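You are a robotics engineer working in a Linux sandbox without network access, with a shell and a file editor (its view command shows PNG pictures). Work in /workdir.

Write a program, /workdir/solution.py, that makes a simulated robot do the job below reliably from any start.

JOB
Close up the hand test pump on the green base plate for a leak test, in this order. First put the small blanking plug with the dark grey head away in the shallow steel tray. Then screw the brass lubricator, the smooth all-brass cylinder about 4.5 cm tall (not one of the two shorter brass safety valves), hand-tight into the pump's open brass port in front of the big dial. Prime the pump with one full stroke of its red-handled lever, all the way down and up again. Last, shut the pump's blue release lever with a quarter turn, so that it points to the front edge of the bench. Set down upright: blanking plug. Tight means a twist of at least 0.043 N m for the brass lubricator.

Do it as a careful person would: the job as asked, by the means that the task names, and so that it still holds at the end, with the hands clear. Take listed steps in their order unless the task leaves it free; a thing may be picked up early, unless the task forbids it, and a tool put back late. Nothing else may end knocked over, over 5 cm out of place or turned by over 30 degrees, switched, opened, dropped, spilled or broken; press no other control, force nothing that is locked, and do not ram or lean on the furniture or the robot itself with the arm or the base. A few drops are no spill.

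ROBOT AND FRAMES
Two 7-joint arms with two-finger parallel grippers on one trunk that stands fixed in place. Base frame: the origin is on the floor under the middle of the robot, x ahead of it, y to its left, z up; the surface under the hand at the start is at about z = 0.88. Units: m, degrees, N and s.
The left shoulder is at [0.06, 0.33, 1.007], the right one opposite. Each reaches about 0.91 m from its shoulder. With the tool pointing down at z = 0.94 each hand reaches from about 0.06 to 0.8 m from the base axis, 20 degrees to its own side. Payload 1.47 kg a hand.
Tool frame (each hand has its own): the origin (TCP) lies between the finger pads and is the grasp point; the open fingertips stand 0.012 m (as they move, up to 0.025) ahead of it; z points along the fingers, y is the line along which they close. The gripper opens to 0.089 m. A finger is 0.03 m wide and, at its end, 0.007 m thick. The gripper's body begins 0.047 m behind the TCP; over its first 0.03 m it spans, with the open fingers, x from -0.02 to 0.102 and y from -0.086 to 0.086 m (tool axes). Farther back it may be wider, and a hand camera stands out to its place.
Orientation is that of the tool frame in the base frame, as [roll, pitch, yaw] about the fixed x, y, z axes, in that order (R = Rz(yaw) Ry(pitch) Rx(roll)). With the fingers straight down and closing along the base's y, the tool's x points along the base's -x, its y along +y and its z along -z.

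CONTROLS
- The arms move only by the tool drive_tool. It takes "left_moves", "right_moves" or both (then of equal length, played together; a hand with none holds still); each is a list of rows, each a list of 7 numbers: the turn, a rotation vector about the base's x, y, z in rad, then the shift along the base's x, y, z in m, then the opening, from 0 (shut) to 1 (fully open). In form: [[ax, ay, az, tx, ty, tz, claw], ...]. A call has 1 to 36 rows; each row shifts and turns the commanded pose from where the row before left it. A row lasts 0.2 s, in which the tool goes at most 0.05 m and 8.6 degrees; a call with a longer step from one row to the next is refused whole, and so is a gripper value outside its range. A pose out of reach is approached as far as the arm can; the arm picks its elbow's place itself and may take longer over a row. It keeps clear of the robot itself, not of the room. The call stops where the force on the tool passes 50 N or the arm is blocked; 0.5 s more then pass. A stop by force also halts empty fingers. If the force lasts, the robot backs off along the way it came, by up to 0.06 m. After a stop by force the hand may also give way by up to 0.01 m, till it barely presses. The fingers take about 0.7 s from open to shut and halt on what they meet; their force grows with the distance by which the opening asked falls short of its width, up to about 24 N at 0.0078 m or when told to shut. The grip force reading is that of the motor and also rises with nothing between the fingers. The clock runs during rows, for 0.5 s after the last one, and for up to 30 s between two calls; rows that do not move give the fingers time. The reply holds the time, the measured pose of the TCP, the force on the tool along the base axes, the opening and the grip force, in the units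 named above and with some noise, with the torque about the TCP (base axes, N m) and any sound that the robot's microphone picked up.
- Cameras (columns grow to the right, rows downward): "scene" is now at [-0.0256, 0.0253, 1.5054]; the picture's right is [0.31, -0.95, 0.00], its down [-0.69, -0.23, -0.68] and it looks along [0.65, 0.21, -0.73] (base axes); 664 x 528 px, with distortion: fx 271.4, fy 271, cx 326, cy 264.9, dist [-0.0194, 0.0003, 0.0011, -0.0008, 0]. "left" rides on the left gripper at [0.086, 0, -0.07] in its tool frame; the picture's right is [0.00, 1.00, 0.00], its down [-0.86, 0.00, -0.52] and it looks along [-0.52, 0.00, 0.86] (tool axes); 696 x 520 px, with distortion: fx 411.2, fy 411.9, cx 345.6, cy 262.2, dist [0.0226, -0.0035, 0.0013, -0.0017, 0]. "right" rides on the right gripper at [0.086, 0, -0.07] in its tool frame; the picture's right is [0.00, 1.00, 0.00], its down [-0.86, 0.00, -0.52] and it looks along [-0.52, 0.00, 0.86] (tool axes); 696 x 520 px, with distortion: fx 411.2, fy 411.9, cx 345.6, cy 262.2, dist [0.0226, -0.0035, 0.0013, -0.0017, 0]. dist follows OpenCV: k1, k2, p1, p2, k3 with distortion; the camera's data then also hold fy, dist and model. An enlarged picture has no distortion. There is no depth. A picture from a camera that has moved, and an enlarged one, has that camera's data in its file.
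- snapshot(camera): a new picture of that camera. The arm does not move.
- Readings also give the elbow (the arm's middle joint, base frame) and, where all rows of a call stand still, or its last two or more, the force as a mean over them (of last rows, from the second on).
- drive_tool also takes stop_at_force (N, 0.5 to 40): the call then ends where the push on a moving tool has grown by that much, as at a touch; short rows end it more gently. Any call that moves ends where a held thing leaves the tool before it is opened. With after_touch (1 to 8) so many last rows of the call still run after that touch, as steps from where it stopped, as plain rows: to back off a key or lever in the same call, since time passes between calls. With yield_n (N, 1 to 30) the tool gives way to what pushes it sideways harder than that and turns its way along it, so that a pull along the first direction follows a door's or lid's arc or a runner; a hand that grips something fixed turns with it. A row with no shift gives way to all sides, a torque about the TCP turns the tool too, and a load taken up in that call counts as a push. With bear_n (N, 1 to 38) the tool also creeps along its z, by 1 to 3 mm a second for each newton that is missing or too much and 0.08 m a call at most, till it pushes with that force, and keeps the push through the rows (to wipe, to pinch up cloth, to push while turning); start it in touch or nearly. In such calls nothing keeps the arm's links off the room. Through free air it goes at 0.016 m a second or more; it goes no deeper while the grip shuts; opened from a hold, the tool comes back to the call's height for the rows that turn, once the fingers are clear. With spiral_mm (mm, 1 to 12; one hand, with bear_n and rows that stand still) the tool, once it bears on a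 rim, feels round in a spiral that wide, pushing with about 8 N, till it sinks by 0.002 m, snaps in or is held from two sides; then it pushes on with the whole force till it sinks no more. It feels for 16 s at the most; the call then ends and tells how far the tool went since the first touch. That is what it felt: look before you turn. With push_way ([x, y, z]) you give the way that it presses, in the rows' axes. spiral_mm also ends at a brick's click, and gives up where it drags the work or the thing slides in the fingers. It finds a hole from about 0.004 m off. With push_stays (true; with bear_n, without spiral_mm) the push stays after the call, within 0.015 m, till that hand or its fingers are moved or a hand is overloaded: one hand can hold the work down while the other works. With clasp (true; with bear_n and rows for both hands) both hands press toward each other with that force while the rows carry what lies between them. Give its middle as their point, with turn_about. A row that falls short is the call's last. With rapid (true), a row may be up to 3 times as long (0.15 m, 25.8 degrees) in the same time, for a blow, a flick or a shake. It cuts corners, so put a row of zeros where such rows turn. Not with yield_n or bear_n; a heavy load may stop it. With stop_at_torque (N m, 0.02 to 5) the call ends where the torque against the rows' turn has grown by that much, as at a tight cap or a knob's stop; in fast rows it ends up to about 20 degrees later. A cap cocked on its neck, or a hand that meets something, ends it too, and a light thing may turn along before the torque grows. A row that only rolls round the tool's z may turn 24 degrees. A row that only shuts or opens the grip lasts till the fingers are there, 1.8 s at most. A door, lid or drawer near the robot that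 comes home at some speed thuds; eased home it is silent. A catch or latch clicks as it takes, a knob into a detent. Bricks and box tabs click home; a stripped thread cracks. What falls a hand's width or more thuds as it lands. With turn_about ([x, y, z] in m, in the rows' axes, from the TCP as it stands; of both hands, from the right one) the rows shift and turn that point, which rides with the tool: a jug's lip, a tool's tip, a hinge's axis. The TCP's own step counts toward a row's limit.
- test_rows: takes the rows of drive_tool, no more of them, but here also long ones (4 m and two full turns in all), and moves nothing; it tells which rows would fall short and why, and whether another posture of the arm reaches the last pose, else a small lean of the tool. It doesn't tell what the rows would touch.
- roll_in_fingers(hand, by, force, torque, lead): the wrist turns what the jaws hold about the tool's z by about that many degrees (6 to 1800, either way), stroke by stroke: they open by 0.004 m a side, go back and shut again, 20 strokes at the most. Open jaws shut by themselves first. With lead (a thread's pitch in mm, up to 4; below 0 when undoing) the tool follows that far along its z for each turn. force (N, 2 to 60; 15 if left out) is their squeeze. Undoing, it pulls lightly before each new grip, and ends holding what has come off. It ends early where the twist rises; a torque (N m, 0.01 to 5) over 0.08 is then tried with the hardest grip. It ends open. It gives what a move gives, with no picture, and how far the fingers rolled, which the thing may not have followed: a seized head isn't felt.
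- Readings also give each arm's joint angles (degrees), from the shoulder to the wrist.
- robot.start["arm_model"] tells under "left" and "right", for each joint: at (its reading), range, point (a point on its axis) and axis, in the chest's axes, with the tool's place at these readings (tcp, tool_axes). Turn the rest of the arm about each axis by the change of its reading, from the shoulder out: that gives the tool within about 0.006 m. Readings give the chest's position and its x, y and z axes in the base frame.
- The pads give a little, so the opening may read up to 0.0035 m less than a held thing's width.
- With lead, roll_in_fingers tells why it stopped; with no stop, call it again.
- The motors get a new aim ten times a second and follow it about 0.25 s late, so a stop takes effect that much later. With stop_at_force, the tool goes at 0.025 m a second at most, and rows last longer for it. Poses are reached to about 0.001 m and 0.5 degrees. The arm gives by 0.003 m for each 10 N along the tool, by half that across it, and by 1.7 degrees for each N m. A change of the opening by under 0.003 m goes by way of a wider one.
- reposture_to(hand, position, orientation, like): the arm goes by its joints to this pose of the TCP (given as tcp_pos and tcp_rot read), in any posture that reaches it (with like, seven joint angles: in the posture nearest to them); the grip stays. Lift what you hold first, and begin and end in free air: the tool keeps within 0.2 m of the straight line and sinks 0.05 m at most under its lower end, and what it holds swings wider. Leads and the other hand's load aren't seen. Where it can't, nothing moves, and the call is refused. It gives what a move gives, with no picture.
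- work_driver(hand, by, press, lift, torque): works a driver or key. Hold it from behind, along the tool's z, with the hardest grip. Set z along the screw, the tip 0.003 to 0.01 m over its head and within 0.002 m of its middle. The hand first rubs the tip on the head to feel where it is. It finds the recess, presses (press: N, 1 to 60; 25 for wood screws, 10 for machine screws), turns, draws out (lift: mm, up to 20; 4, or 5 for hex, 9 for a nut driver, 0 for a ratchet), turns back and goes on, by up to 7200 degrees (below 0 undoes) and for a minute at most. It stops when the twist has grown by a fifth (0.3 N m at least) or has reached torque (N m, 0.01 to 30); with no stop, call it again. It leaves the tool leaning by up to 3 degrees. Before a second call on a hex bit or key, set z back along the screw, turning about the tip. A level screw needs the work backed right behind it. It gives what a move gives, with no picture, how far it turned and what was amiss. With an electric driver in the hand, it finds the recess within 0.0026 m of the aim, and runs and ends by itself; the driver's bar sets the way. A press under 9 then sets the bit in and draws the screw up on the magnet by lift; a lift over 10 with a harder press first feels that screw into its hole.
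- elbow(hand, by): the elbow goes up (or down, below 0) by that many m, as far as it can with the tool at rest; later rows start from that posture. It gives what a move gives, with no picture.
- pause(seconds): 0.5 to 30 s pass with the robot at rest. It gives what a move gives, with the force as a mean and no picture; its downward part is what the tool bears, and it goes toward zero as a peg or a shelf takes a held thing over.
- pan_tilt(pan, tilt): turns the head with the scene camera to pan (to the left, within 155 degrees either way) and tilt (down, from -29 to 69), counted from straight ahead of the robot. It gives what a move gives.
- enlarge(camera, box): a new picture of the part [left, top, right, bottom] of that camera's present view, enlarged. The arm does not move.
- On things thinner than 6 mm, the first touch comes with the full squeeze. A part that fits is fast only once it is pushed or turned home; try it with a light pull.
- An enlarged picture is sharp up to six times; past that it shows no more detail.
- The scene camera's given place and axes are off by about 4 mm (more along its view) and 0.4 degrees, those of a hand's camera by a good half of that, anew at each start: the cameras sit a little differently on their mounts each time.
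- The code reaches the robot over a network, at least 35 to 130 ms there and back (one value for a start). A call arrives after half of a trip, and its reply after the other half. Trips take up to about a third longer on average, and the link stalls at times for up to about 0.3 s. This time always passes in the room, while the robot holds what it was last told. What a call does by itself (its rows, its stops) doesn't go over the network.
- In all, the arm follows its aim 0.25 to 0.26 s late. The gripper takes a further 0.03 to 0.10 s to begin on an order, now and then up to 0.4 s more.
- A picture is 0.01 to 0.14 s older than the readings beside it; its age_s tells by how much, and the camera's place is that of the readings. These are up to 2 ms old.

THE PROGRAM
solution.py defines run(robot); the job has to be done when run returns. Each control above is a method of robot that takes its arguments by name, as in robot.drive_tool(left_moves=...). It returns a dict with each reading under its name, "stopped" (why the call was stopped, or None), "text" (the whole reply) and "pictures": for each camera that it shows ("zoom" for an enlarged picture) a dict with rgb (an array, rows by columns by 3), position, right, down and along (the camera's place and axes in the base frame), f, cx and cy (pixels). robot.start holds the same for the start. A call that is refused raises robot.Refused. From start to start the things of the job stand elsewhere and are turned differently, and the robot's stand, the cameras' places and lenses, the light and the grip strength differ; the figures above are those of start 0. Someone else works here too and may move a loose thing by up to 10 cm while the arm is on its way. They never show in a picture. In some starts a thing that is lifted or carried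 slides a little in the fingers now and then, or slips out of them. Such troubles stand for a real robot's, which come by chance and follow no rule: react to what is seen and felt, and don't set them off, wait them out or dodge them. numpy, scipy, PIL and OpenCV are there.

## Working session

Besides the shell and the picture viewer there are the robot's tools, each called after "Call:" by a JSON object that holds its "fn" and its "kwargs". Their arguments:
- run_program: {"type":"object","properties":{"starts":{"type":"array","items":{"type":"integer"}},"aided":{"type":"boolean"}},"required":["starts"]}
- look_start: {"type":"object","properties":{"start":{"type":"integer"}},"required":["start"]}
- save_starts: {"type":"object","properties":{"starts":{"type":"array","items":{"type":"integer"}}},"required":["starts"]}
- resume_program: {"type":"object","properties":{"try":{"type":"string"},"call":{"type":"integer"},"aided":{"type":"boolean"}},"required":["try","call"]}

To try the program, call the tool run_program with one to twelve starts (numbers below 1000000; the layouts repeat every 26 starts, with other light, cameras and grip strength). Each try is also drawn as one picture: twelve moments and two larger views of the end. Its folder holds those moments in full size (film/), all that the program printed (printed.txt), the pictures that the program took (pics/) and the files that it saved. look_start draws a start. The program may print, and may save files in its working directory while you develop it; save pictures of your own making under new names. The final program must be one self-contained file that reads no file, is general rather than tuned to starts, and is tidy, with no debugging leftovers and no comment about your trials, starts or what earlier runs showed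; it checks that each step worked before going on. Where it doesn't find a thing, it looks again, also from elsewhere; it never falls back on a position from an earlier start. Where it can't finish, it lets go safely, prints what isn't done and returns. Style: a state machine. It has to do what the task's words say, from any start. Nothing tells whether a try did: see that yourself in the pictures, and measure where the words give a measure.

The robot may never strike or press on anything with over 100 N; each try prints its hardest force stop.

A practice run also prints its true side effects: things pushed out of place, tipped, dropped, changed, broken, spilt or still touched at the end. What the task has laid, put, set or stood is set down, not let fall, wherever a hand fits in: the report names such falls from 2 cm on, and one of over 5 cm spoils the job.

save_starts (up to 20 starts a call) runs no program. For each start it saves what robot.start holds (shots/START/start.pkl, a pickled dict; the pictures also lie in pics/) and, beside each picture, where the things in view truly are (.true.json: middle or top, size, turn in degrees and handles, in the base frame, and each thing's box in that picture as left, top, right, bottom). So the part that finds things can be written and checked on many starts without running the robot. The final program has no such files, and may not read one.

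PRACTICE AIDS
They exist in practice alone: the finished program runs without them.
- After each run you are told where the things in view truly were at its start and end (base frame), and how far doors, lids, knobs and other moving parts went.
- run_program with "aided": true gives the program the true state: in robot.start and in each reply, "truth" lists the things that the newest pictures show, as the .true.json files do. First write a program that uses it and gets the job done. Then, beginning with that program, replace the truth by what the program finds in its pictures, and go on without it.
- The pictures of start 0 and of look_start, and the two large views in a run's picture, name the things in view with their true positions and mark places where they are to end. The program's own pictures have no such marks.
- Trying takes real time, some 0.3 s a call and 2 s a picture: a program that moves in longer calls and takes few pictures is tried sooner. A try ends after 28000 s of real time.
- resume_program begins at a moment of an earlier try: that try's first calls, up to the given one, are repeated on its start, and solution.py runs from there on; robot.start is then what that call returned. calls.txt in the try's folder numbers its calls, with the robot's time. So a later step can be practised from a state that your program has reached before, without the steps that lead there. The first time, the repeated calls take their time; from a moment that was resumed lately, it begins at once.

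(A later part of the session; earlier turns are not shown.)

Call:
{"fn": "run_program", "kwargs": {"starts": [1,3,6,10], "aided": true}}

```text
start 1: the program ran to its end; ended at 339 s after 182 calls; force stops 0; side effects: none; picture: runs/012_start1/film.png
truly, at the start (base frame, m): blanking plug middle [0.449, 0.241, 0.895], turned -25.0 degrees; steel parts tray top [0.758, 0.233, 0.883], turned 12.0 degrees; test port middle [0.595, 0.015, 0.898], turned -90.0 degrees; pump lever middle [0.584, -0.08, 1.033], turned to -0.0 degrees (shut 0.0, open 30.0); release lever middle [0.585, -0.181, 0.929], turned to 90.0 degrees (shut 0.0, open 90.0); rubber stamp middle [0.465, -0.2, 0.919], turned -80.0 degrees; pen middle [0.395, -0.08, 0.885], turned -85.0 degrees; polishing mop middle [0.48, -0.44, 0.985], turned to 0.0 degrees (shut 0.0, open 360.0); brass lubricator middle [0.495, 0.05, 0.902], turned -90.0 degrees; index card middle [0.48, -0.065, 0.88], turned -87.0 degrees; polisher switch middle [0.412, -0.433, 0.908], turned to 0.0 degrees (shut 0.0, open 50.0)
truly, at the end (base frame, m): blanking plug middle [0.784, 0.201, 0.899], turned -22.0 degrees; steel parts tray top [0.758, 0.233, 0.883], turned 12.0 degrees; test port middle [0.595, 0.015, 0.898], turned -90.0 degrees; pump lever middle [0.584, -0.08, 1.033], turned to -0.0 degrees (shut 0.0, open 30.0); release lever middle [0.559, -0.155, 0.929], turned to -0.0 degrees (shut 0.0, open 90.0); polishing mop middle [0.48, -0.44, 0.985], turned to 0.0 degrees (shut 0.0, open 360.0); polisher switch middle [0.412, -0.433, 0.908], turned to 0.0 degrees (shut 0.0, open 50.0); ink pad middle [0.29, -0.475, 0.888], turned -90.0 degrees; rubber stamp middle [0.465, -0.2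, 0.919], turned -80.0 degrees; pressure gauge middle [0.552, 0.483, 0.89], turned -89.0 degrees; thick copper pipe middle [0.544, 0.505, 0.887], turned -90.0 degrees
truly, parts that move: pump lever turns from 0 (shut) to 30 (open) degrees: -0 at the start, -0 to 30 on the way, -0 at the end; release lever turns from 0 (shut) to 90 (open) degrees: 90 at the start, -0 to 90 on the way, -0 at the end; polishing mop turns from 0 (shut) to 360 (open) degrees: 0 at the start, 0 to 0 on the way, 0 at the end; polisher switch turns from 0 (shut) to 50 (open) degrees: 0 at the start, 0 to 0 on the way, 0 at the end; valve lever turns from 0 (shut) to 60 (open) degrees: -0 at the start, -0 to -0 on the way, -0 at the end; gauge needle turns from 0 (shut) to 272 (open) degrees: -0 at the start, -0 to 0.1 on the way, 0.1 at the end; pump ram slides from -1 (shut) to 20 (open) mm: 0 at the start, 0 to 18.3 on the way, 0 at the end; blowdown spindle turns from 0 (shut) to 720 (open) degrees: 0 at the start, 0 to 0 on the way, 0 at the end
Done: blanking plug stood in the tray.
Done: lubricator screwed in hand-tight.
Done: pump primed with one full stroke.
Done: release lever shut.
Done: blanking plug seen in the tray at the end.
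calls 182 t 338.8

start 3: the program ran to its end; ended at 334 s after 187 calls; force stops 0; side effects: none; picture: runs/012_start3/film.png
truly, at the start (base frame, m): blanking plug middle [0.182, 0.433, 0.895], turned 52.0 degrees; steel parts tray top [0.48, 0.174, 0.883], turned -124.0 degrees; test port middle [0.545, 0.015, 0.898], turned -90.0 degrees; pump lever middle [0.534, -0.08, 1.033], turned to -0.0 degrees (shut 0.0, open 30.0); release lever middle [0.535, -0.181, 0.929], turned to 90.0 degrees (shut 0.0, open 90.0); rubber stamp middle [0.32, -0.083, 0.919], turned -80.0 degrees; brass lubricator middle [0.35, 0.167, 0.902], turned -90.0 degrees; pen middle [0.25, 0.037, 0.885], turned -85.0 degrees; index card middle [0.335, 0.052, 0.88], turned -87.0 degrees
truly, at the end (base frame, m): blanking plug middle [0.475, 0.171, 0.899], turned -9.0 degrees; steel parts tray top [0.48, 0.174, 0.883], turned -124.0 degrees; test port middle [0.545, 0.015, 0.898], turned -90.0 degrees; pump lever middle [0.534, -0.08, 1.033], turned to -0.0 degrees (shut 0.0, open 30.0); release lever middle [0.509, -0.155, 0.929], turned to -0.0 degrees (shut 0.0, open 90.0); polishing mop middle [0.43, -0.44, 0.985], turned to 0.0 degrees (shut 0.0, open 360.0); polisher switch middle [0.362, -0.433, 0.908], turned to 0.0 degrees (shut 0.0, open 50.0); ink pad middle [0.24, -0.475, 0.888], turned -90.0 degrees; union nut on the bent pipe middle [0.475, 0.436, 0.885], turned -90.0 degrees; pressure gauge middle [0.502, 0.483, 0.89], turned -89.0 degrees; thick copper pipe middle [0.494, 0.505, 0.887], turned -90.0 degrees; bent copper pipe middle [0.51, 0.417, 0.887], turned -90.0 degrees; rubber stamp middle [0.32, -0.083, 0.919], turned -80.0 degrees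; thin copper pipe middle [0.52, 0.499, 0.882], turned -90.0 degrees
truly, parts that move: pump lever turns from 0 (shut) to 30 (open) degrees: -0 at the start, -0 to 29.9 on the way, -0 at the end; release lever turns from 0 (shut) to 90 (open) degrees: 90 at the start, -0 to 90 on the way, -0 at the end; polishing mop turns from 0 (shut) to 360 (open) degrees: 0 at the start, 0 to 0 on the way, 0 at the end; polisher switch turns from 0 (shut) to 50 (open) degrees: 0 at the start, 0 to 0 on the way, 0 at the end; valve lever turns from 0 (shut) to 60 (open) degrees: -0 at the start, -0 to -0 on the way, -0 at the end; gauge needle turns from 0 (shut) to 272 (open) degrees: -0 at the start, -0 to 0.9 on the way, -0 at the end; pump ram slides from -1 (shut) to 20 (open) mm: 0 at the start, 0 to 18.3 on the way, 0 at the end
Done: blanking plug stood in the tray.
Done: lubricator screwed in hand-tight.
Done: pump primed with one full stroke.
Done: release lever shut.
Done: blanking plug seen in the tray at the end.
calls 187 t 334.1

start 6: the program ran to its end; ended at 330 s after 183 calls; force stops 0; side effects: none; picture: runs/012_start6/film.png
truly, at the start (base frame, m): blanking plug middle [0.394, 0.108, 0.895], turned 61.0 degrees; steel parts tray top [0.272, 0.251, 0.883], turned -20.0 degrees; test port middle [0.545, 0.015, 0.898], turned -90.0 degrees; pump lever middle [0.534, -0.08, 1.033], turned to -0.0 degrees (shut 0.0, open 30.0); release lever middle [0.535, -0.181, 0.929], turned to 90.0 degrees (shut 0.0, open 90.0); brass lubricator middle [0.35, 0.096, 0.902], turned -90.0 degrees; rubber stamp middle [0.32, -0.154, 0.919], turned -80.0 degrees; index card middle [0.335, -0.019, 0.88], turned -87.0 degrees; pen middle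 [0.25, -0.034, 0.885], turned -85.0 degrees; steel parts tray middle [0.272, 0.251, 0.891], turned 70.0 degrees; gauge needle middle [0.64, 0.023, 0.984], turned to -0.0 degrees (shut 0.0, open 272.0)
truly, at the end (base frame, m): blanking plug middle [0.269, 0.251, 0.899], turned 71.0 degrees; steel parts tray top [0.272, 0.251, 0.883], turned -20.0 degrees; test port middle [0.545, 0.015, 0.898], turned -90.0 degrees; pump lever middle [0.534, -0.08, 1.033], turned to -0.0 degrees (shut 0.0, open 30.0); release lever middle [0.509, -0.155, 0.929], turned to -0.0 degrees (shut 0.0, open 90.0); polishing mop middle [0.43, -0.44, 0.985], turned to 0.0 degrees (shut 0.0, open 360.0); polisher switch middle [0.362, -0.433, 0.908], turned to 0.0 degrees (shut 0.0, open 50.0); steel parts tray middle [0.272, 0.251, 0.891], turned 70.0 degrees; rubber stamp middle [0.32, -0.154, 0.919], turned -80.0 degrees; union nut on the gauge pipe middle [0.434, 0.494, 0.886], turned -89.0 degrees; ink pad middle [0.24, -0.475, 0.888], turned -90.0 degrees; union nut on the bent pipe middle [0.475, 0.436, 0.885], turned -90.0 degrees; pressure gauge middle [0.502, 0.483, 0.89], turned -89.0 degrees; thick copper pipe middle [0.494, 0.505, 0.887], turned -90.0 degrees; bent copper pipe middle [0.51, 0.417, 0.887], turned -90.0 degrees; thin copper pipe middle [0.52, 0.499, 0.882], turned -90.0 degrees
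truly, parts that move: pump lever turns from 0 (shut) to 30 (open) degrees: -0 at the start, -0 to 29.9 on the way, -0 at the end; release lever turns from 0 (shut) to 90 (open) degrees: 90 at the start, -0 to 90 on the way, -0 at the end; gauge needle turns from 0 (shut) to 272 (open) degrees: -0 at the start, -0 to -0 on the way, 0 at the end; polishing mop turns from 0 (shut) to 360 (open) degrees: 0 at the start, 0 to 0 on the way, 0 at the end; polisher switch turns from 0 (shut) to 50 (open) degrees: 0 at the start, 0 to 0 on the way, 0 at the end; valve lever turns from 0 (shut) to 60 (open) degrees: -0 at the start, -0 to -0 on the way, -0 at the end; pump ram slides from -1 (shut) to 20 (open) mm: 0 at the start, 0 to 18.3 on the way, 0 at the end
Done: blanking plug stood in the tray.
Done: lubricator screwed in hand-tight.
Done: pump primed with one full stroke.
Done: release lever shut.
Done: blanking plug seen in the tray at the end.
calls 183 t 330.0

start 10: the program ran to its end; ended at 342 s after 187 calls; force stops 0; side effects: none; picture: runs/012_start10/film.png
truly, at the start (base frame, m): blanking plug middle [0.16, 0.085, 0.895], turned -11.0 degrees; steel parts tray top [0.548, 0.147, 0.883], turned 81.0 degrees; test port middle [0.545, 0.015, 0.898], turned -90.0 degrees; pump lever middle [0.534, -0.08, 1.033], turned to -0.0 degrees (shut 0.0, open 30.0); release lever middle [0.535, -0.181, 0.929], turned to 90.0 degrees (shut 0.0, open 90.0); brass lubricator middle [0.279, 0.05, 0.902], turned -90.0 degrees; rubber stamp middle [0.249, -0.2, 0.919], turned -80.0 degrees; index card middle [0.264, -0.065, 0.88], turned -87.0 degrees; pen middle [0.179, -0.08, 0.885], turned -85.0 degrees; gauge needle middle [0.64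, 0.023, 0.984], turned to -0.0 degrees (shut 0.0, open 272.0)
truly, at the end (base frame, m): blanking plug middle [0.545, 0.145, 0.899], turned 21.0 degrees; steel parts tray top [0.548, 0.147, 0.883], turned 81.0 degrees; test port middle [0.545, 0.015, 0.898], turned -90.0 degrees; pump lever middle [0.534, -0.08, 1.033], turned to -0.0 degrees (shut 0.0, open 30.0); release lever middle [0.509, -0.155, 0.929], turned to -0.0 degrees (shut 0.0, open 90.0); polishing mop middle [0.43, -0.44, 0.985], turned to 0.0 degrees (shut 0.0, open 360.0); polisher switch middle [0.362, -0.433, 0.908], turned to 0.0 degrees (shut 0.0, open 50.0); rubber stamp middle [0.249, -0.2, 0.919], turned -80.0 degrees; ink pad middle [0.24, -0.475, 0.888], turned -90.0 degrees; pressure gauge middle [0.502, 0.483, 0.89], turned -89.0 degrees; thick copper pipe middle [0.494, 0.505, 0.887], turned -90.0 degrees; bent copper pipe middle [0.51, 0.417, 0.887], turned -90.0 degrees; thin copper pipe middle [0.52, 0.499, 0.882], turned -90.0 degrees
truly, parts that move: pump lever turns from 0 (shut) to 30 (open) degrees: -0 at the start, -0 to 29.9 on the way, -0 at the end; release lever turns from 0 (shut) to 90 (open) degrees: 90 at the start, -0 to 90 on the way, -0 at the end; gauge needle turns from 0 (shut) to 272 (open) degrees: -0 at the start, -0 to 0.7 on the way, -0 at the end; polishing mop turns from 0 (shut) to 360 (open) degrees: 0 at the start, 0 to 0 on the way, 0 at the end; polisher switch turns from 0 (shut) to 50 (open) degrees: 0 at the start, 0 to 0 on the way, 0 at the end; valve lever turns from 0 (shut) to 60 (open) degrees: -0 at the start, -0 to -0 on the way, -0 at the end; pump ram slides from -1 (shut) to 20 (open) mm: 0 at the start, 0 to 18.3 on the way,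 0 at the end
Setback: the blanking plug was not where the fingers expected it.
Done: blanking plug stood in the tray.
Done: lubricator screwed in hand-tight.
Done: pump primed with one full stroke.
Done: release lever shut.
Done: blanking plug seen in the tray at the end.
calls 187 t 342.1
```

```bash
cd /workdir; ls; ls runs | tail -20; wc -l src/*.py; cat dev/build.sh
```

```text
dev
pics
runs
shots
solution.py
src
start0
view
009_start1
009_start10
009_start12
009_start16
009_start17
009_start18
009_start19
009_start2
009_start24
009_start3
009_start5
009_start7
010_start0
010_start3
010_start6
011_start0
012_start1
012_start10
012_start3
012_start6
   60 src/a_head.py
  127 src/b_view.py
  251 src/c_shape.py
  128 src/d_flat.py
  153 src/e_room.py
  222 src/f_arm.py
  503 src/g_job.py
 1444 total
#!/bin/bash
# usage: build.sh [extra dev files...]
cd /workdir && cat src/*.py "$@" > solution.py && python3 -c "import ast;ast.parse(open('solution.py').read())" && wc -l solution.py
```

```bash
cd /workdir; cat src/a_head.py src/b_view.py src/c_shape.py
```

```text
"""Close up the hand test pump for a leak test.

The left hand stands the blanking plug in the tray and screws the lubricator
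into the port; the right hand works the pump lever and shuts the release lever.
Everything is found in the robot's own pictures. `Job` is the state machine.
Lengths are in metres, angles in degrees, all in the robot's base frame.
"""
from collections import Counter
from contextlib import suppress
from copy import copy
from dataclasses import dataclass
from itertools import chain, product

import cv2
import numpy as np
from scipy.ndimage import map_coordinates, maximum_filter
from scipy.optimize import least_squares, minimize
from scipy.spatial.transform import Rotation
from scipy.stats import theilslopes

MM = 0.001
UP = np.array([0.0, 0.0, 1.0])
BENCH_Z = 0.88


def unit(vector):
    return np.asarray(vector, float) / np.linalg.norm(vector)


def heading(degrees):
    """The level unit vector that points this many degrees left of straight ahead."""
    return np.array([np.cos(np.radians(degrees)), np.sin(np.radians(degrees)), 0.0])


def bearing(vector):
    return float(np.degrees(np.arctan2(vector[1], vector[0])))


def at_height(point, z):
    return np.array([point[0], point[1], z])


def apart(a, b):
    """Distance between two points as seen from above."""
    return float(np.hypot(a[0] - b[0], a[1] - b[1]))


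def wrapped(degrees, turn=360):
    return (degrees + turn / 2) % turn - turn / 2


def ramp(value, low, high):
    return np.clip((value - low) / (high - low), 0.0, 1.0)


def lattice(*ranges):
    """All points whose coordinates are taken from these ranges, one point a row."""
    return np.stack(np.meshgrid(*ranges, indexing="ij"), -1).reshape(-1, len(ranges))


# --------------------------------------------------------------------------- pictures

class View:
    """A picture with its camera; `mount` corrects the camera's place and axes."""

    def __init__(self, picture, mount=(0.0,) * 6):
        self.rgb = np.asarray(picture["rgb"], np.float32)
        axes = np.array([picture[name] for name in ("right", "down", "along")], float)
        self.eye = np.array(picture["position"], float) + np.asarray(mount[:3]) @ axes
        self.axes = Rotation.from_rotvec(mount[3:]).as_matrix() @ axes
        self.focal = np.array([picture["f"], picture.get("fy", picture["f"])], float)
        self.centre = np.array([picture["cx"], picture["cy"]], float)
        self.dist = picture.get("dist")

    def pixels(self, points):
        local = (np.asarray(points, float) - self.eye) @ self.axes.T
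        flat = local[..., :2] / np.maximum(local[..., 2:], 1e-3)
        if self.dist is not None:
            x, y = np.moveaxis(flat.clip(-2, 2), -1, 0)
            k1, k2, p1, p2, k3 = self.dist
            r2 = x * x + y * y
            gain = 1 + r2 * (k1 + r2 * (k2 + r2 * k3))
            flat = np.stack([x * gain + 2 * p1 * x * y + p2 * (r2 + 2 * x * x),
                             y * gain + 2 * p2 * x * y + p1 * (r2 + 2 * y * y)], -1)
        return flat * self.focal + self.centre

    def on_level(self, pixels, z):
        """Where the rays through these pixels meet the level plane at height z."""
        flat = (np.asarray(pixels, float).reshape(-1, 2) - self.centre) / self.focal
        if self.dist is not None:
            flat = cv2.undistortPoints(flat[:, None], np.eye(3), np.array(self.dist, float))[:, 0]
        rays = np.column_stack([flat, np.ones(len(flat))]) @ self.axes
        return self.eye + rays * ((z - self.eye[2]) / np.minimum(rays[:, 2], -1e-3))[:, None]

    def shows(self, points, margin=0):
        where = self.pixels(points)
        return ((where >= margin) & (where < np.array(self.rgb.shape[1::-1]) - 1 - margin)).all(-1)

    def pixel_size(self, point):
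        return float((np.asarray(point) - self.eye) @ self.axes[2] / self.focal[0])

    def box(self, point, half):
        """A box of the picture that reaches `half` to either side of a point."""
        size = np.array(self.rgb.shape[1::-1])
        reach = size * min(half / abs(self.pixel_size(point)) / size[0], 0.5)
        middle = np.clip(self.pixels(point), reach, size - reach)
        return [int(edge) for edge in (*(middle - reach), *(middle + reach))]

    def shrunk(self, factor):
        """The same view with `factor` times fewer pixels each way."""
        small = copy(self)
        if factor > 1:
            small.rgb = cv2.resize(self.rgb, None, fx=1 / factor, fy=1 / factor, interpolation=cv2.INTER_AREA)
            small.focal, small.centre = self.focal / factor, (self.centre + 0.5) / factor - 0.5
        return small

    def top_view(self, middle, half, step):
        """The level plane through `middle` as a picture with rows along x and columns along y.

        Returns the picture, the mask of what the camera saw, and each pixel's place.
        """
        offsets = np.arange(-half, half + step / 2, step)
        places = middle + np.stack(np.meshgrid(offsets, offsets, [0.0], indexing="ij"), -1)[:, :, 0]
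        where = self.pixels(places).astype(np.float32)
        source = blur(self.rgb, 0.4 * step / abs(self.pixel_size(middle)))
        image = cv2.remap(source, where[..., 0], where[..., 1], cv2.INTER_LINEAR,
                          borderMode=cv2.BORDER_REPLICATE)
        return image, self.shows(places), places


def blur(image, sigma):
    return cv2.GaussianBlur(image, (0, 0), max(sigma, 0.3))


def sample(image, pixels):
    return map_coordinates(image, [pixels[..., 1], pixels[..., 0]], order=1, mode="constant")


def warmth(rgb):
    """Above zero for brass and copper, near zero for grey, well below for the blue bench."""
    return (rgb[..., 0] - rgb[..., 2]) / (rgb[..., 0] + rgb[..., 2] + 20)


def bench_like(rgb):
    return ramp(-warmth(rgb), 0.08, 0.18) * ramp(rgb[..., 2], 55, 85)


def fit_mount(pictures, middle):
    """How a hand camera sits on its mount, from its pictures of the speckled bench round `middle`."""
    views = [View(picture) for picture in pictures]
    step, patch, slack = 0.6 * MM, 20, 14
    tops = [view.top_view(middle, 0.13, step) for view in views]
    speckle = [blur(top[0][..., 0], 0.8) - blur(top[0][..., 0], 4) for top in tops]
    usable = [cv2.blur(bench_like(top[0]) * top[1], (2 * patch, 2 * patch)) > 0.9 for top in tops]
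    spots = range(patch + slack, len(speckle[0]) - patch - slack, 30)
    matches = []
    for first, second in [(a, b) for a in range(len(views)) for b in range(a)]:
        here, there = [], []
        for row, col in [(r, c) for r in spots for c in spots]:
            if not (usable[first][row, col] and usable[second][row, col]):
                continue
            piece, field = (speckle[k][row - half:row + half + 1, col - half:col + half + 1]
                            for k, half in ((first, patch), (second, patch + slack)))
            likeness = cv2.matchTemplate(field, piece, cv2.TM_CCOEFF_NORMED)
            r, c = np.unravel_index(likeness.argmax(), likeness.shape)
            if likeness[r, c] < 0.5 or min(r, c) == 0 or max(r, c) == 2 * slack:
                continue
            shift = [k - slack + (line[0] - line[2]) / (2 * (line[0] - 2 * line[1] + line[2]) - 1e-9)
                     for k, line in ((r, likeness[r - 1:r + 2, c]), (c, likeness[r, c - 1:c + 2]))]
            here.append(tops[first][2][row, col])
            there.append(here[-1] + step * np.array([*shift, 0]))
        if here:
            matches.append((first, second, views[first].pixels(here), views[second].pixels(there)))
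    if sum(len(match[2]) for match in matches) < 15:
        return None
    lenses = [{**picture, "rgb": np.zeros((1, 1, 3))} for picture in pictures]
    spread = np.array([2 * MM] * 3 + [np.radians(0.2)] * 3)

    def misfit(scaled):
        moved = [View(lens, scaled * spread) for lens in lenses]
        gaps = [(moved[a].on_level(here, BENCH_Z) - moved[b].on_level(there, BENCH_Z))[:, :2].ravel()
                for a, b, here, there in matches]
        return np.concatenate([np.concatenate(gaps) / (0.3 * MM), scaled])

    return least_squares(misfit, np.zeros(6), loss="soft_l1").x * spread


# --------------------------------------------------------------------------- turned parts

@dataclass
class Pose:
    """Place of a turned part: the end of its stem, and its axis from there to its head."""
    foot: np.ndarray
    axis: np.ndarray
    score: float = 0.0

    def point(self, height):
        return self.foot + height * self.axis

    def moved(self, rotation, shift):
        return Pose(rotation.apply(self.foot) + shift, rotation.apply(self.axis), self.score)

    @property
    def tilt(self):
        return float(np.degrees(np.arccos(np.clip(self.axis[2], -1, 1))))


def across(axis, hint):
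    """Two unit vectors square to the axis, the first as near to `hint` as can be."""
    x, y, z = axis
    first = unit(hint - (hint @ axis) * axis + 1e-9 * np.array([y, z, -x]))
    return first, np.array([[0, -z, y], [z, 0, -x], [-y, x, 0]]) @ first


class Shape:
    """A turned part, measured in mm from the end of its stem.

    `profile` lists (height, radius); `rims` (height, radius) and `sides` (from, to,
    radius) are the lines that show as sharp edges; `waist` is where the fingers take it
    and `steel` is where its grey head begins.
    """

    def __init__(self, name, profile, rims, sides=(), waist=0, steel=np.inf):
        self.name, self.waist, self.steel = name, waist * MM, steel * MM
        self.heights, self.radii = np.array(profile, float).T * MM
        self.rims, self.sides = np.array(rims, float) * MM, np.array(sides, float) * MM
        self.length, self.radius = self.heights[-1], self.radii.max()
        self.sketches = {}

    def frame(self, pose, eye):
        """The part's own axes, with x towards the eye, and the eye's place in them."""
        axes = np.array([*across(pose.axis, eye - pose.foot), pose.axis])
        return axes, axes @ (eye - pose.foot)

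    def unhidden(self, points, eye):
        towards = (eye - points) / np.linalg.norm(eye - points, axis=1, keepdims=True)
        along = points[:, None] + towards[:, None] * np.arange(0.7, 50, 1.2)[:, None] * MM
        room = np.interp(along[..., 2], self.heights, self.radii, left=0, right=0)
        return (np.hypot(along[..., 0], along[..., 1]) > room - 0.15 * MM).all(1)

    def outline(self, eye, spacing):
        """Points and tangents of the edges that the eye sees, all in the part's own frame."""
        points, tangents = [], []
        for height, radius in self.rims:
            ring = circle(radius, spacing)
            points.append(ring * radius + UP * height)
            tangents.append(np.cross(UP, ring))
        for low, high, radius in self.sides if eye[0] > 0.2 * abs(eye[2]) else ():
            heights = np.arange(low + spacing / 2, high, spacing * np.hypot(1, eye[2] / eye[0]))
            for side in (-1, 1):
                points.append(radius * heading(side * np.degrees(np.arccos(radius / eye[0]))) + UP * heights[:, None])
                tangents.append(np.tile(UP, (len(heights), 1)))
        points, tangents = np.concatenate(points), np.concatenate(tangents)
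        seen = self.unhidden(points, eye)
        return points[seen], tangents[seen]

    def skin(self, eye):
        """Points of the faces that are turned to the eye, all in the part's own frame."""
        faces = []
        for height in np.arange(8 * MM, self.length - MM, 2.5 * MM):
            radius = np.interp(height, self.heights, self.radii)
            ring = circle(radius, 3 * MM)
            faces.append((ring * radius + UP * height, ring))
        for end, way in ((0, -1), (-1, 1)):
            for radius in np.array([0.3, 0.75]) * self.radii[end]:
                ring = circle(radius, 2 * MM)
                faces.append((ring * radius + UP * self.heights[end], np.tile(way * UP, (len(ring), 1))))
        points, normals = (np.concatenate(part) for part in zip(*faces))
        keep = (normals @ unit(eye) > 0.4) & self.unhidden(points, eye)
        return points[keep], normals[keep]

    def sketch(self, pose, eye):
        """Outline points and tangents, and the upward skin points with True where they are steel."""
        axes, eye = self.frame(pose, eye)
        key = round(np.degrees(np.arctan2(eye[0], eye[2])) / 3), round(2 * np.log(np.hypot(eye[0], eye[2])))
        if key not in self.sketches:
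            self.sketches[key] = (*self.outline(eye, 1.5 * MM), *self.skin(eye))
        points, tangents, skin, normals = self.sketches[key]
        skin = skin[normals @ axes[:, 2] > 0.6]
        return pose.foot + points @ axes, tangents @ axes, pose.foot + skin @ axes, skin[:, 2] > self.steel

    def lowest(self, pose):
        """Height of the part's lowest point."""
        return float((pose.foot[2] + self.heights * pose.axis[2] - self.radii * np.hypot(*pose.axis[:2])).min())


def circle(radius, spacing):
    turn = np.linspace(0, 2 * np.pi, max(int(2 * np.pi * radius / spacing), 4), endpoint=False)
    return np.column_stack([np.cos(turn), np.sin(turn), np.zeros(len(turn))])


PLUG = Shape("blanking plug",
             profile=[(0, 6.5), (7, 6.5), (7.1, 10), (13, 10), (13.1, 7), (19, 7), (19.9, 11), (30, 11), (31, 10)],
             rims=[(0, 6.5), (7.3, 10), (13, 10), (19.9, 11), (30, 11), (31, 10)],
             sides=[(0, 7, 6.5), (13, 19, 7), (20, 30, 11)], waist=25, steel=13)
LUBRICATOR = Shape("lubricator",
                   profile=[(0, 6.5), (7, 6.5), (7.1, 10), (12, 10), (15, 12), (39.2, 12), (40, 11.3),
                            (40.1, 8.1), (45, 8.1)],
                   rims=[(0, 6.5), (7.3, 10), (15, 12), (39.9, 11.45), (44.8, 8.4)],
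                   sides=[(0, 7, 6.5), (15, 39.2, 12)], waist=27)
PORT = Shape("port", profile=[(0, 11), (5.4, 11), (6, 10.4)], rims=[(5.4, 11), (6, 10.4), (6, 7)])


def edge_map(rgb, sigma, power):
    """Edges as complex numbers: twice their direction, and a size that levels off with contrast."""
    soft = blur(np.sqrt(rgb) * 16, sigma)
    slope = (cv2.Sobel(soft, cv2.CV_32F, 1, 0) + 1j * cv2.Sobel(soft, cv2.CV_32F, 0, 1)) * (sigma / 40)
    return ((slope ** 2).sum(-1) / ((np.abs(slope) ** 2).sum(-1) + 1) ** power).astype(np.complex64)


def edge_pixels(view, points, tangents):
    """Pixels of edge points, and the factors that turn an edge along them into plus one."""
    where, ahead = view.pixels([points, points + 0.1 * MM * tangents])
    way = (ahead - where) @ [1, -1j]
    return where, -way ** 2 / (np.abs(way) ** 2 + 1e-12)


def edge_match(view, edges, points, tangents):
    where, factors = edge_pixels(view, points, tangents)
    return (factors * sample(edges, where)).real


def refine(view, shape, pose, slide_only=False):
    """Move a pose until the part's rims and sides lie on the edges in the picture."""
    size = view.pixel_size(pose.foot)
    middle = shape.length / 2
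    for width in (0.7 * MM, 0.35 * MM, 0.2 * MM):
        edges = edge_map(view.rgb, max(width / size, 0.9), 0.75)
        points, tangents = shape.outline(shape.frame(pose, view.eye)[1], 0.8 * MM)
        start, centre = pose, pose.point(middle)
        sight = unit(centre - view.eye)
        shifts = np.eye(3)[:2] if slide_only else np.array([*across(sight, view.axes[0]), 5 * sight])
        leans = np.array(across(start.axis, view.axes[0])) / (0.4 * shape.length)

        def moved(change):
            change = change * width
            axis = start.axis if slide_only else unit(start.axis + change[3:] @ leans)
            return Pose(centre + change[:len(shifts)] @ shifts - middle * axis, axis)

        def cost(change):
            trial = moved(change)
            axes = shape.frame(trial, view.eye)[0]
            return -edge_match(view, edges, trial.foot + points @ axes, tangents @ axes).mean()

        count = 2 if slide_only else 5
        simplex = np.vstack([np.zeros(count), 1.2 * np.eye(count)])
        pose = moved(minimize(cost, simplex[0], method="Nelder-Mead",
                              options=dict(initial_simplex=simplex, xatol=0.05, fatol=1e-4, maxfev=400)).x)
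    edges = edge_map(view.rgb, max(0.3 * MM / size, 0.9), 1.0)
    pose.score = float(edge_match(view, edges, *shape.sketch(pose, view.eye)[:2]).mean())
    return pose


def best_shift(view, shape, poses, shifts):
    """Each of the poses, moved by whichever of the shifts suits the edges in the picture best."""
    edges = edge_map(view.rgb, max(0.4 * MM / view.pixel_size(poses[0].foot), 0.9), 1.0)
    for pose in poses:
        points, tangents = shape.sketch(pose, view.eye)[:2]
        scores = edge_match(view, edges, points + shifts[:, None], tangents).mean(1)
        yield Pose(pose.foot + shifts[scores.argmax()], pose.axis, scores.max())


def material_maps(rgb):
    """How much each pixel looks like the plug's grey steel, and like brass."""
    rgb = blur(rgb, 0.6)
    warm, green = warmth(rgb), (rgb[..., 1] - rgb[..., 0]) / (rgb[..., 0] + 20)
    steel = ramp(warm, -0.08, 0.0) * ramp(-warm, -0.26, -0.17) * ramp(-green, -0.15, -0.05)
    brass = ramp(warm, 0.04, 0.18) * ramp(green, -0.42, -0.32) * ramp(-green, -0.12, -0.03)
    return steel, brass


def likelihood(edges, colours):
    return edges * (0.25 + 0.75 * colours)


def with_colours(view, shape, pose):
    """The pose, scored also by whether its upward faces have the part's colours."""
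    skin, steel = shape.sketch(pose, view.eye)[2:]
    colours = np.where(steel, *(sample(likeness, view.pixels(skin)) for likeness in material_maps(view.rgb)))
    return Pose(pose.foot, pose.axis, float(likelihood(pose.score, colours.sum() / max(len(skin), 1))))


def blobs(view, size, wanted):
    """Places of small patches that are warmer or darker than what is round them."""
    found = []
    for cue in (warmth(view.rgb), -0.4 * np.log(view.rgb.mean(-1) + 20)):
        standout = blur(cue, 6 * MM / size) - blur(cue, 18 * MM / size)
        rows, cols = np.nonzero((standout == maximum_filter(standout, int(18 * MM / size))) & (standout > 0.025))
        if len(rows):
            pixels = np.column_stack([cols, rows])[np.argsort(-standout[rows, cols])]
            places = view.on_level(pixels, BENCH_Z + 0.018)
            found += [place for place in places[wanted(places)][:35]
                      if all(apart(place, other) > 8 * MM for other in found)]
    return found


ANY_WAY = [UP, -UP] + [heading(angle) for angle in range(0, 360, 24)]


def spot(view, shape, wanted, axes):
    """Rough poses, best first, where the part may rest with its axis along one of `axes`.

    `wanted` tells for an array of places which of them are worth a look.
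    """
    ground = view.on_level(np.array(view.rgb.shape[1::-1]) / 2, BENCH_Z)[0]
    view = view.shrunk(0.8 * MM / view.pixel_size(ground))
    size = view.pixel_size(ground)
    edges, steel_like, brass_like = edge_map(view.rgb, 1.1, 1.0), *material_maps(view.rgb)
    width = view.rgb.shape[1]

    def best_near(place, axis, reach, stride):
        middle = view.on_level(view.pixels(place), BENCH_Z + (shape.length / 2 if axis[2] else shape.radius))[0]
        points, tangents, skin, steel = shape.sketch(Pose(middle - axis * shape.length / 2, axis), view.eye)
        where, factors = edge_pixels(view, points, tangents)
        steps = np.arange(-reach, reach + 1, stride)
        shifts = (steps + width * steps[:, None]).reshape(-1, 1)
        rim, face = ((np.round(pixels) @ [1, width]).astype(int) + shifts for pixels in (where, view.pixels(skin)))
        colours = np.where(steel, steel_like.take(face, mode="clip"), brass_like.take(face, mode="clip"))
        scores = likelihood((edges.take(rim, mode="clip") @ factors.astype(np.complex64)).real / len(where),
                            colours.sum(1) / max(len(skin), 1))
        row, col = divmod(scores.argmax(), len(steps))
        middle = view.on_level(view.pixels(middle) + steps[[col, row]], middle[2])[0]
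        return Pose(middle - axis * shape.length / 2, axis, float(scores.max()))

    def distinct(poses):
        kept = []
        for pose in sorted(poses, key=lambda p: -p.score)[:80]:
            if all(apart(pose.foot, other.foot) > 0.012 or pose.axis @ other.axis < 0.8 for other in kept):
                kept.append(pose)
        return kept

    rough = distinct(best_near(place, axis, int(15 * MM / size), 2)
                     for place in blobs(view, size, wanted) for axis in axes)
    return distinct(best_near(pose.point(shape.length / 2), axis, 3, 1) for pose in rough[:16]
                    for axis in ([pose.axis] if pose.axis[2] else
                                 [heading(bearing(pose.axis) + turn) for turn in (-12, -6, 0, 6, 12)]))
```

```bash
cd /workdir; cat src/d_flat.py src/e_room.py
```

```text
# --------------------------------------------------------------------------- tray and pump

@dataclass
class Frame:
    """A place on the bench and the turn of the thing that is there."""
    origin: np.ndarray
    yaw: float
    score: float = 0.0

    def place(self, ahead, left, z):
        return at_height(self.origin + ahead * heading(self.yaw) + left * heading(self.yaw + 90), z)

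    def local(self, points):
        offset = np.asarray(points) - self.origin
        return np.stack([offset @ heading(self.yaw), offset @ heading(self.yaw + 90)], -1)


def grey_like(rgb):
    warm, tint = warmth(rgb), (rgb[..., 1] - (rgb[..., 0] + rgb[..., 2]) / 2) / (rgb[..., 1] + 20)
    return ramp(-np.abs(warm), -0.16, -0.07) * ramp(-np.abs(tint), -0.14, -0.07) * ramp(rgb[..., 1], 35, 55)


def green_like(rgb):
    return ramp((rgb[..., 1] - rgb[..., [0, 2]].max(-1)) / (rgb[..., 1] + 20), 0.01, 0.07)


def red_like(rgb):
    return ramp((rgb[..., 0] - rgb[..., 1:].max(-1)) / (rgb[..., 0] + 20), 0.3, 0.45) * ramp(
        rgb[..., 2] / (rgb[..., 1] + 5), 0.65, 0.8)


def blue_like(rgb):
    return ramp((rgb[..., 2] - rgb[..., 1]) / (rgb[..., 2] + 20), 0.3, 0.38)


def find_rectangle(view, around, half, size, likeness):
    """The best level rectangle of this size and colour within `half` of a place, at its height."""
    step = size[0] / 55
    image, seen, places = view.top_view(around, half + size[0] / 2, step)
    edges, colour = edge_map(image, 1.0, 1.0) * seen, (likeness(image) * seen).astype(np.float32)
    along = np.linspace(-0.44, 0.44, 30)
    border = np.concatenate([np.column_stack([along, 0 * along + side])[:, ::order]
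                             for order in (1, -1) for side in (-0.5, 0.5)]) * size / step
    inner = np.stack(np.meshgrid(along[::3], along[::3]), -1).reshape(-1, 2) * size / step
    squareness = np.repeat([1, -1], 2 * len(along))

    def turned(points, yaw):
        return (points @ [1, 1j] * np.exp(1j * np.radians(yaw)))[:, None].view(float)[:, ::-1]

    def score(col, row, yaw, read):
        rim = read(edges, turned(border, yaw) + np.stack([col, row], -1)[..., None, :])
        face = read(colour, turned(inner, yaw) + np.stack([col, row], -1)[..., None, :])
        return (rim * squareness * np.exp(2j * np.radians(yaw))).real.mean(-1) * face.mean(-1)

    def nearest(layer, pixels):
        cols, rows = np.moveaxis(np.round(pixels).astype(int).clip(0, len(layer) - 1), -1, 0)
        return layer[rows, cols]

    standout = np.subtract(*(cv2.blur(colour, (int(span / step),) * 2) for span in (size[1], 2 * size[0])))[::2, ::2]
    rows, cols = 2 * np.array(np.unravel_index(np.argsort(-standout, axis=None)[:1200], standout.shape))
    scores = np.array([score(cols, rows, yaw, nearest) for yaw in range(0, 180, 5)])
    turn, cell = np.unravel_index(scores.argmax(), scores.shape)
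    first = np.array([cols[cell], rows[cell], 5.0 * turn])
    best = minimize(lambda x: -score(*x, sample), first, method="Nelder-Mead",
                    options=dict(initial_simplex=np.vstack([first, first + np.eye(3) * [1, 1, 2]]), xatol=0.05))
    col, row, yaw = best.x
    return Frame(places[0, 0] + step * np.array([row, col, 0]), yaw, -best.fun)


TRAY_SIZE, TRAY_FLOOR = np.array([0.147, 0.097]), np.array([0.132, 0.084])
TRAY_RIM_Z, TRAY_FLOOR_Z = BENCH_Z + 0.022, BENCH_Z + 0.003
PLATE_SIZE, PLATE_Z = np.array([0.3, 0.23]), BENCH_Z + 0.008

# The pump is measured from its open port: ahead, to the left, and height.
PLATE_MIDDLE = (0.05, -0.085, PLATE_Z)
PORT_TOP_Z, PORT_SEAT_Z = BENCH_Z + 0.028, BENCH_Z + 0.021
LEVER_PIVOT, LEVER_RISE, LEVER_TRAVEL = (0.134, -0.095, BENCH_Z + 0.1), 20, 30
RELEASE_PIVOT, RELEASE_BLADE = (-0.01, -0.17, BENCH_Z + 0.054), np.array([0.056, 0.013])


def find_tray(view, around, half):
    return find_rectangle(view, at_height(around, TRAY_RIM_Z), half, TRAY_SIZE, grey_like)


def find_pump(view, around, half):
    """The pump's frame, with its origin at the open port, from the outline of its green plate."""
    plate = find_rectangle(view, at_height(around, PLATE_Z), half, PLATE_SIZE, green_like)
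    plate.yaw = wrapped(plate.yaw - 90, 180)
    return Frame(plate.place(-PLATE_MIDDLE[0], -PLATE_MIDDLE[1], PORT_TOP_Z), plate.yaw, plate.score)


def pump_yaw(view, pump):
    """The pump's turn, measured more exactly along the front edge of its plate."""
    left, ahead = np.arange(-0.2, 0.04, 0.004), np.arange(-0.085, -0.05, 0.0003)
    points = [[pump.place(x, y, PLATE_Z) for x in ahead] for y in left]
    greenness = sample(blur(view.rgb[..., 1] - view.rgb[..., [0, 2]].max(-1), 1.2), view.pixels(points))
    edge = ahead[np.gradient(greenness, axis=1).argmax(1)]
    slope, _, low, high = theilslopes(edge, left)
    return pump.yaw - np.degrees(np.arctan(slope)) if high - low < 0.01 else pump.yaw


def on_lever(pump, angle, out, above=0.0):
    """The point `out` along the pump lever and `above` it, with the lever `angle` degrees down."""
    ahead, left, z = LEVER_PIVOT
    offset = complex(out, above) * np.exp(1j * np.radians(LEVER_RISE - angle))
    return pump.place(ahead - offset.real, left, z + offset.imag)


def lever_angle(view, pump):
    """How far down the pump lever is, from where its red handle ends; None if it isn't seen."""
    red, angles = red_like(view.rgb), np.arange(-4, LEVER_TRAVEL + 4)

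    def redness(angle, low, high):
        return sample(red, view.pixels([on_lever(pump, angle, out) for out in np.linspace(low, high, 12)])).mean()

    fits = [redness(angle, 0.205, 0.231) - redness(angle, 0.231, 0.257) for angle in angles]
    return float(angles[np.argmax(fits)]) if max(fits) > 0.6 else None


def release_angle(view, pump):
    """How far the blue lever is turned to the right from the front; None if it isn't seen."""
    pivot = pump.place(*RELEASE_PIVOT)
    blade = find_rectangle(view, pivot, 0.045, RELEASE_BLADE, blue_like)
    angle = wrapped(blade.yaw - pump.yaw - 45, 180) + 45
    middle = pivot + 0.033 * heading(pump.yaw + 180 + angle)
    return angle if blade.score > 0.2 and apart(blade.origin, middle) < 0.012 else None


# --------------------------------------------------------------------------- room for the hand

FINGERTIP, FINGER_HALF_WIDTH, FULL_GAP = 0.025, 0.015, 0.089


@dataclass
class Stance:
    """A pose of the tool: fingers down, pitched about their closing line, then turned by `yaw`.

    At yaw 0 the camera is on the robot's side; a pitch below 0 points the fingers away from it.
    """
    position: np.ndarray
    yaw: float = 0.0
    pitch: float = 0.0

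    @classmethod
    def bringing(cls, in_tool, place, yaw, pitch=0.0):
        """The stance that brings a point of the tool frame to a place."""
        return cls(place - cls(np.zeros(3), yaw, pitch).rotation.apply(in_tool), yaw, pitch)

    @property
    def rotation(self):
        return Rotation.from_euler("ZY", [self.yaw, self.pitch + 180], degrees=True)

    def shifted(self, shift):
        return Stance(self.position + shift, self.yaw, self.pitch)

    def not_below(self, z):
        return self.shifted(UP * max(z - self.position[2], 0))


def hand_points(gap):
    """Points all over the fingers, the gripper's body and its camera, in the tool frame."""
    boxes = [((-FINGER_HALF_WIDTH, FINGER_HALF_WIDTH), (gap / 2, gap / 2 + 0.007), (0.013, FINGERTIP), 0.008),
             ((-FINGER_HALF_WIDTH, FINGER_HALF_WIDTH), (gap / 2, gap / 2 + 0.017), (-0.047, 0.01), 0.012),
             ((-0.02, 0.02), (0, 0.053 + 0.38 * gap), (-0.11, -0.047), 0.022),
             ((-0.058, 0.045), (0, 0.045), (-0.22, -0.085), 0.03),
             ((0.02, 0.108), (0, 0.016), (-0.11, -0.065), 0.023)]
    half = np.concatenate([lattice(*(np.linspace(low, high, int(np.ceil((high - low) / spacing)) + 1)
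                                     for low, high in spans)) for *spans, spacing in boxes])
    return np.concatenate([half, half * [1, -1, 1]])


def part_points(shape, pose):
    sideways = np.array(across(pose.axis, np.array([1.0, 0.1, 0.0])))
    return np.concatenate([pose.point(height) + radius * circle(1, 0.75)[:, :2] @ sideways
                           for height, radius in zip(shape.heights, shape.radii)])


@dataclass
class Block:
    """Something to keep clear of: a rectangle, grown by `radius`, that is solid up to `top`."""
    frame: Frame
    half_size: tuple
    radius: float
    top: float

    def distance(self, points):
        outside = np.maximum(np.abs(self.frame.local(points)) - self.half_size, 0)
        beside, above = np.hypot(outside[..., 0], outside[..., 1]) - self.radius, points[..., 2] - self.top
        return np.where((beside > 0) & (above > 0), np.hypot(beside, above), np.maximum(beside, above))


def blocks_in(frame, rows):
    """Blocks from rows of mm: ahead, left, half length, half width, radius, top over the bench."""
    return [Block(Frame(frame.place(ahead, left, 0), frame.yaw), (long, wide), radius, BENCH_Z + top)
            for ahead, left, long, wide, radius, top in np.array(rows) * MM]


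def pump_blocks(pump):
    return blocks_in(pump, [(50, -85, 115, 150, 0, 8),  # plate
                            (0, 0, 0, 0, 13, 28),  # port
                            (-5, -85, 0, 85, 4, 23), (47, 0, 47, 0, 4, 23),  # pipes
                            (95, 0, 12, 43, 0, 135), (95, 0, 12, 30, 0, 155),  # dial
                            (-30, -95, 40, 0, 13, 190), (75, -95, 65, 0, 15, 155),  # pump lever
                            (-10, -170, 0, 0, 14, 57), (-10, -200, 0, 30, 7, 54),  # release lever
                            (100, -178, 0, 0, 40, 95)])  # reservoir


def tray_blocks(tray):
    return blocks_in(tray, [(0, 0, 66, 42, 0, 3),
                            (0, 47, 71, 0, 3, 22), (0, -47, 71, 0, 3, 22),
                            (72, 0, 0, 46, 3, 22), (-72, 0, 0, 46, 3, 22)])


def part_block(shape, pose):
    middle = pose.point(shape.length / 2)
    return Block(Frame(middle, bearing(pose.axis)), (np.hypot(*pose.axis[:2]) * shape.length / 2, 0),
                 shape.radius, part_points(shape, pose)[:, 2].max())


def clearance(points, stances, blocks):
    """The least distance from these points of the tool frame to the blocks, over some stances."""
    placed = np.concatenate([stance.rotation.apply(points) + stance.position for stance in stances])
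    return min((block.distance(placed[placed[:, 2] < block.top + 0.03]).min(initial=0.03) for block in blocks),
               default=0.03)


def hold_point(limits):
    """Where between the pads to hold a part so that the fingertips stay off the ground.

    Each limit gives a pitch of the hand and how high the held point then is over the ground.
    """
    points = lattice(np.linspace(-0.012, 0.012, 25), [0.0], np.linspace(0.01, 0.021, 12))
    cost = np.linalg.norm(points - [0, 0, 0.015], axis=1)
    for pitch, height in limits:
        cos, sin, _ = heading(pitch)
        depth = (FINGERTIP - points[:, 2]) * cos + points[:, 0] * sin + FINGER_HALF_WIDTH * abs(sin)
        cost += 10 * np.maximum(depth + 3 * MM - height, 0)
    return points[cost.argmin()]


LOW_PITCH, HIGH_PITCH = -35, 55


@dataclass
class Grasp:
    stance: Stance
    width: float

    @property
    def gap(self):
        return self.width + 0.016


def grasps(shape, part, yaws, leans):
    """Ways to take a part, the better kinds first.

    A quarter turn of the hand stands a lying part up, and lays an inverted one down. A lying
    part that leaves no room for that is taken from above, to be moved to where there is room.
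    """
    lowest = shape.lowest(part)

    def grasp(yaw, pitch, end=None, by_ends=False, aside=0.0):
        waist = shape.length - 0.021 if part.tilt > 150 else shape.length / 2 if by_ends else shape.waist
        limits = [(pitch, part.point(waist)[2] - lowest)]
        if end is not None:
            limits.append((end, shape.radius if part.tilt > 150 else waist))
        stance = Stance.bringing(hold_point(limits) + [aside, 0, 0], part.point(waist), yaw, pitch)
        return Grasp(stance, shape.length if by_ends else 2 * shape.radius)

    if part.tilt < 10:
        return [[grasp(yaw, lean, lean) for yaw in yaws] for lean in leans]
    if part.tilt > 150:
        return [[grasp(yaw, *turn) for yaw in yaws for turn in ((LOW_PITCH, HIGH_PITCH), (HIGH_PITCH, LOW_PITCH))],
                [grasp(yaw, 0) for yaw in yaws]]
    head, share = bearing(part.axis), min(part.tilt / 90, 1)
    low, high = LOW_PITCH * share, HIGH_PITCH * share
    return [[grasp(head + 180, low, high), grasp(head, high, low)],
            [grasp(head + turn, 0) for turn in (0, 180)],
            [grasp(head + turn, 0, by_ends=True, aside=aside) for turn in (90, 270) for aside in (0, -0.008, 0.008)]]
```

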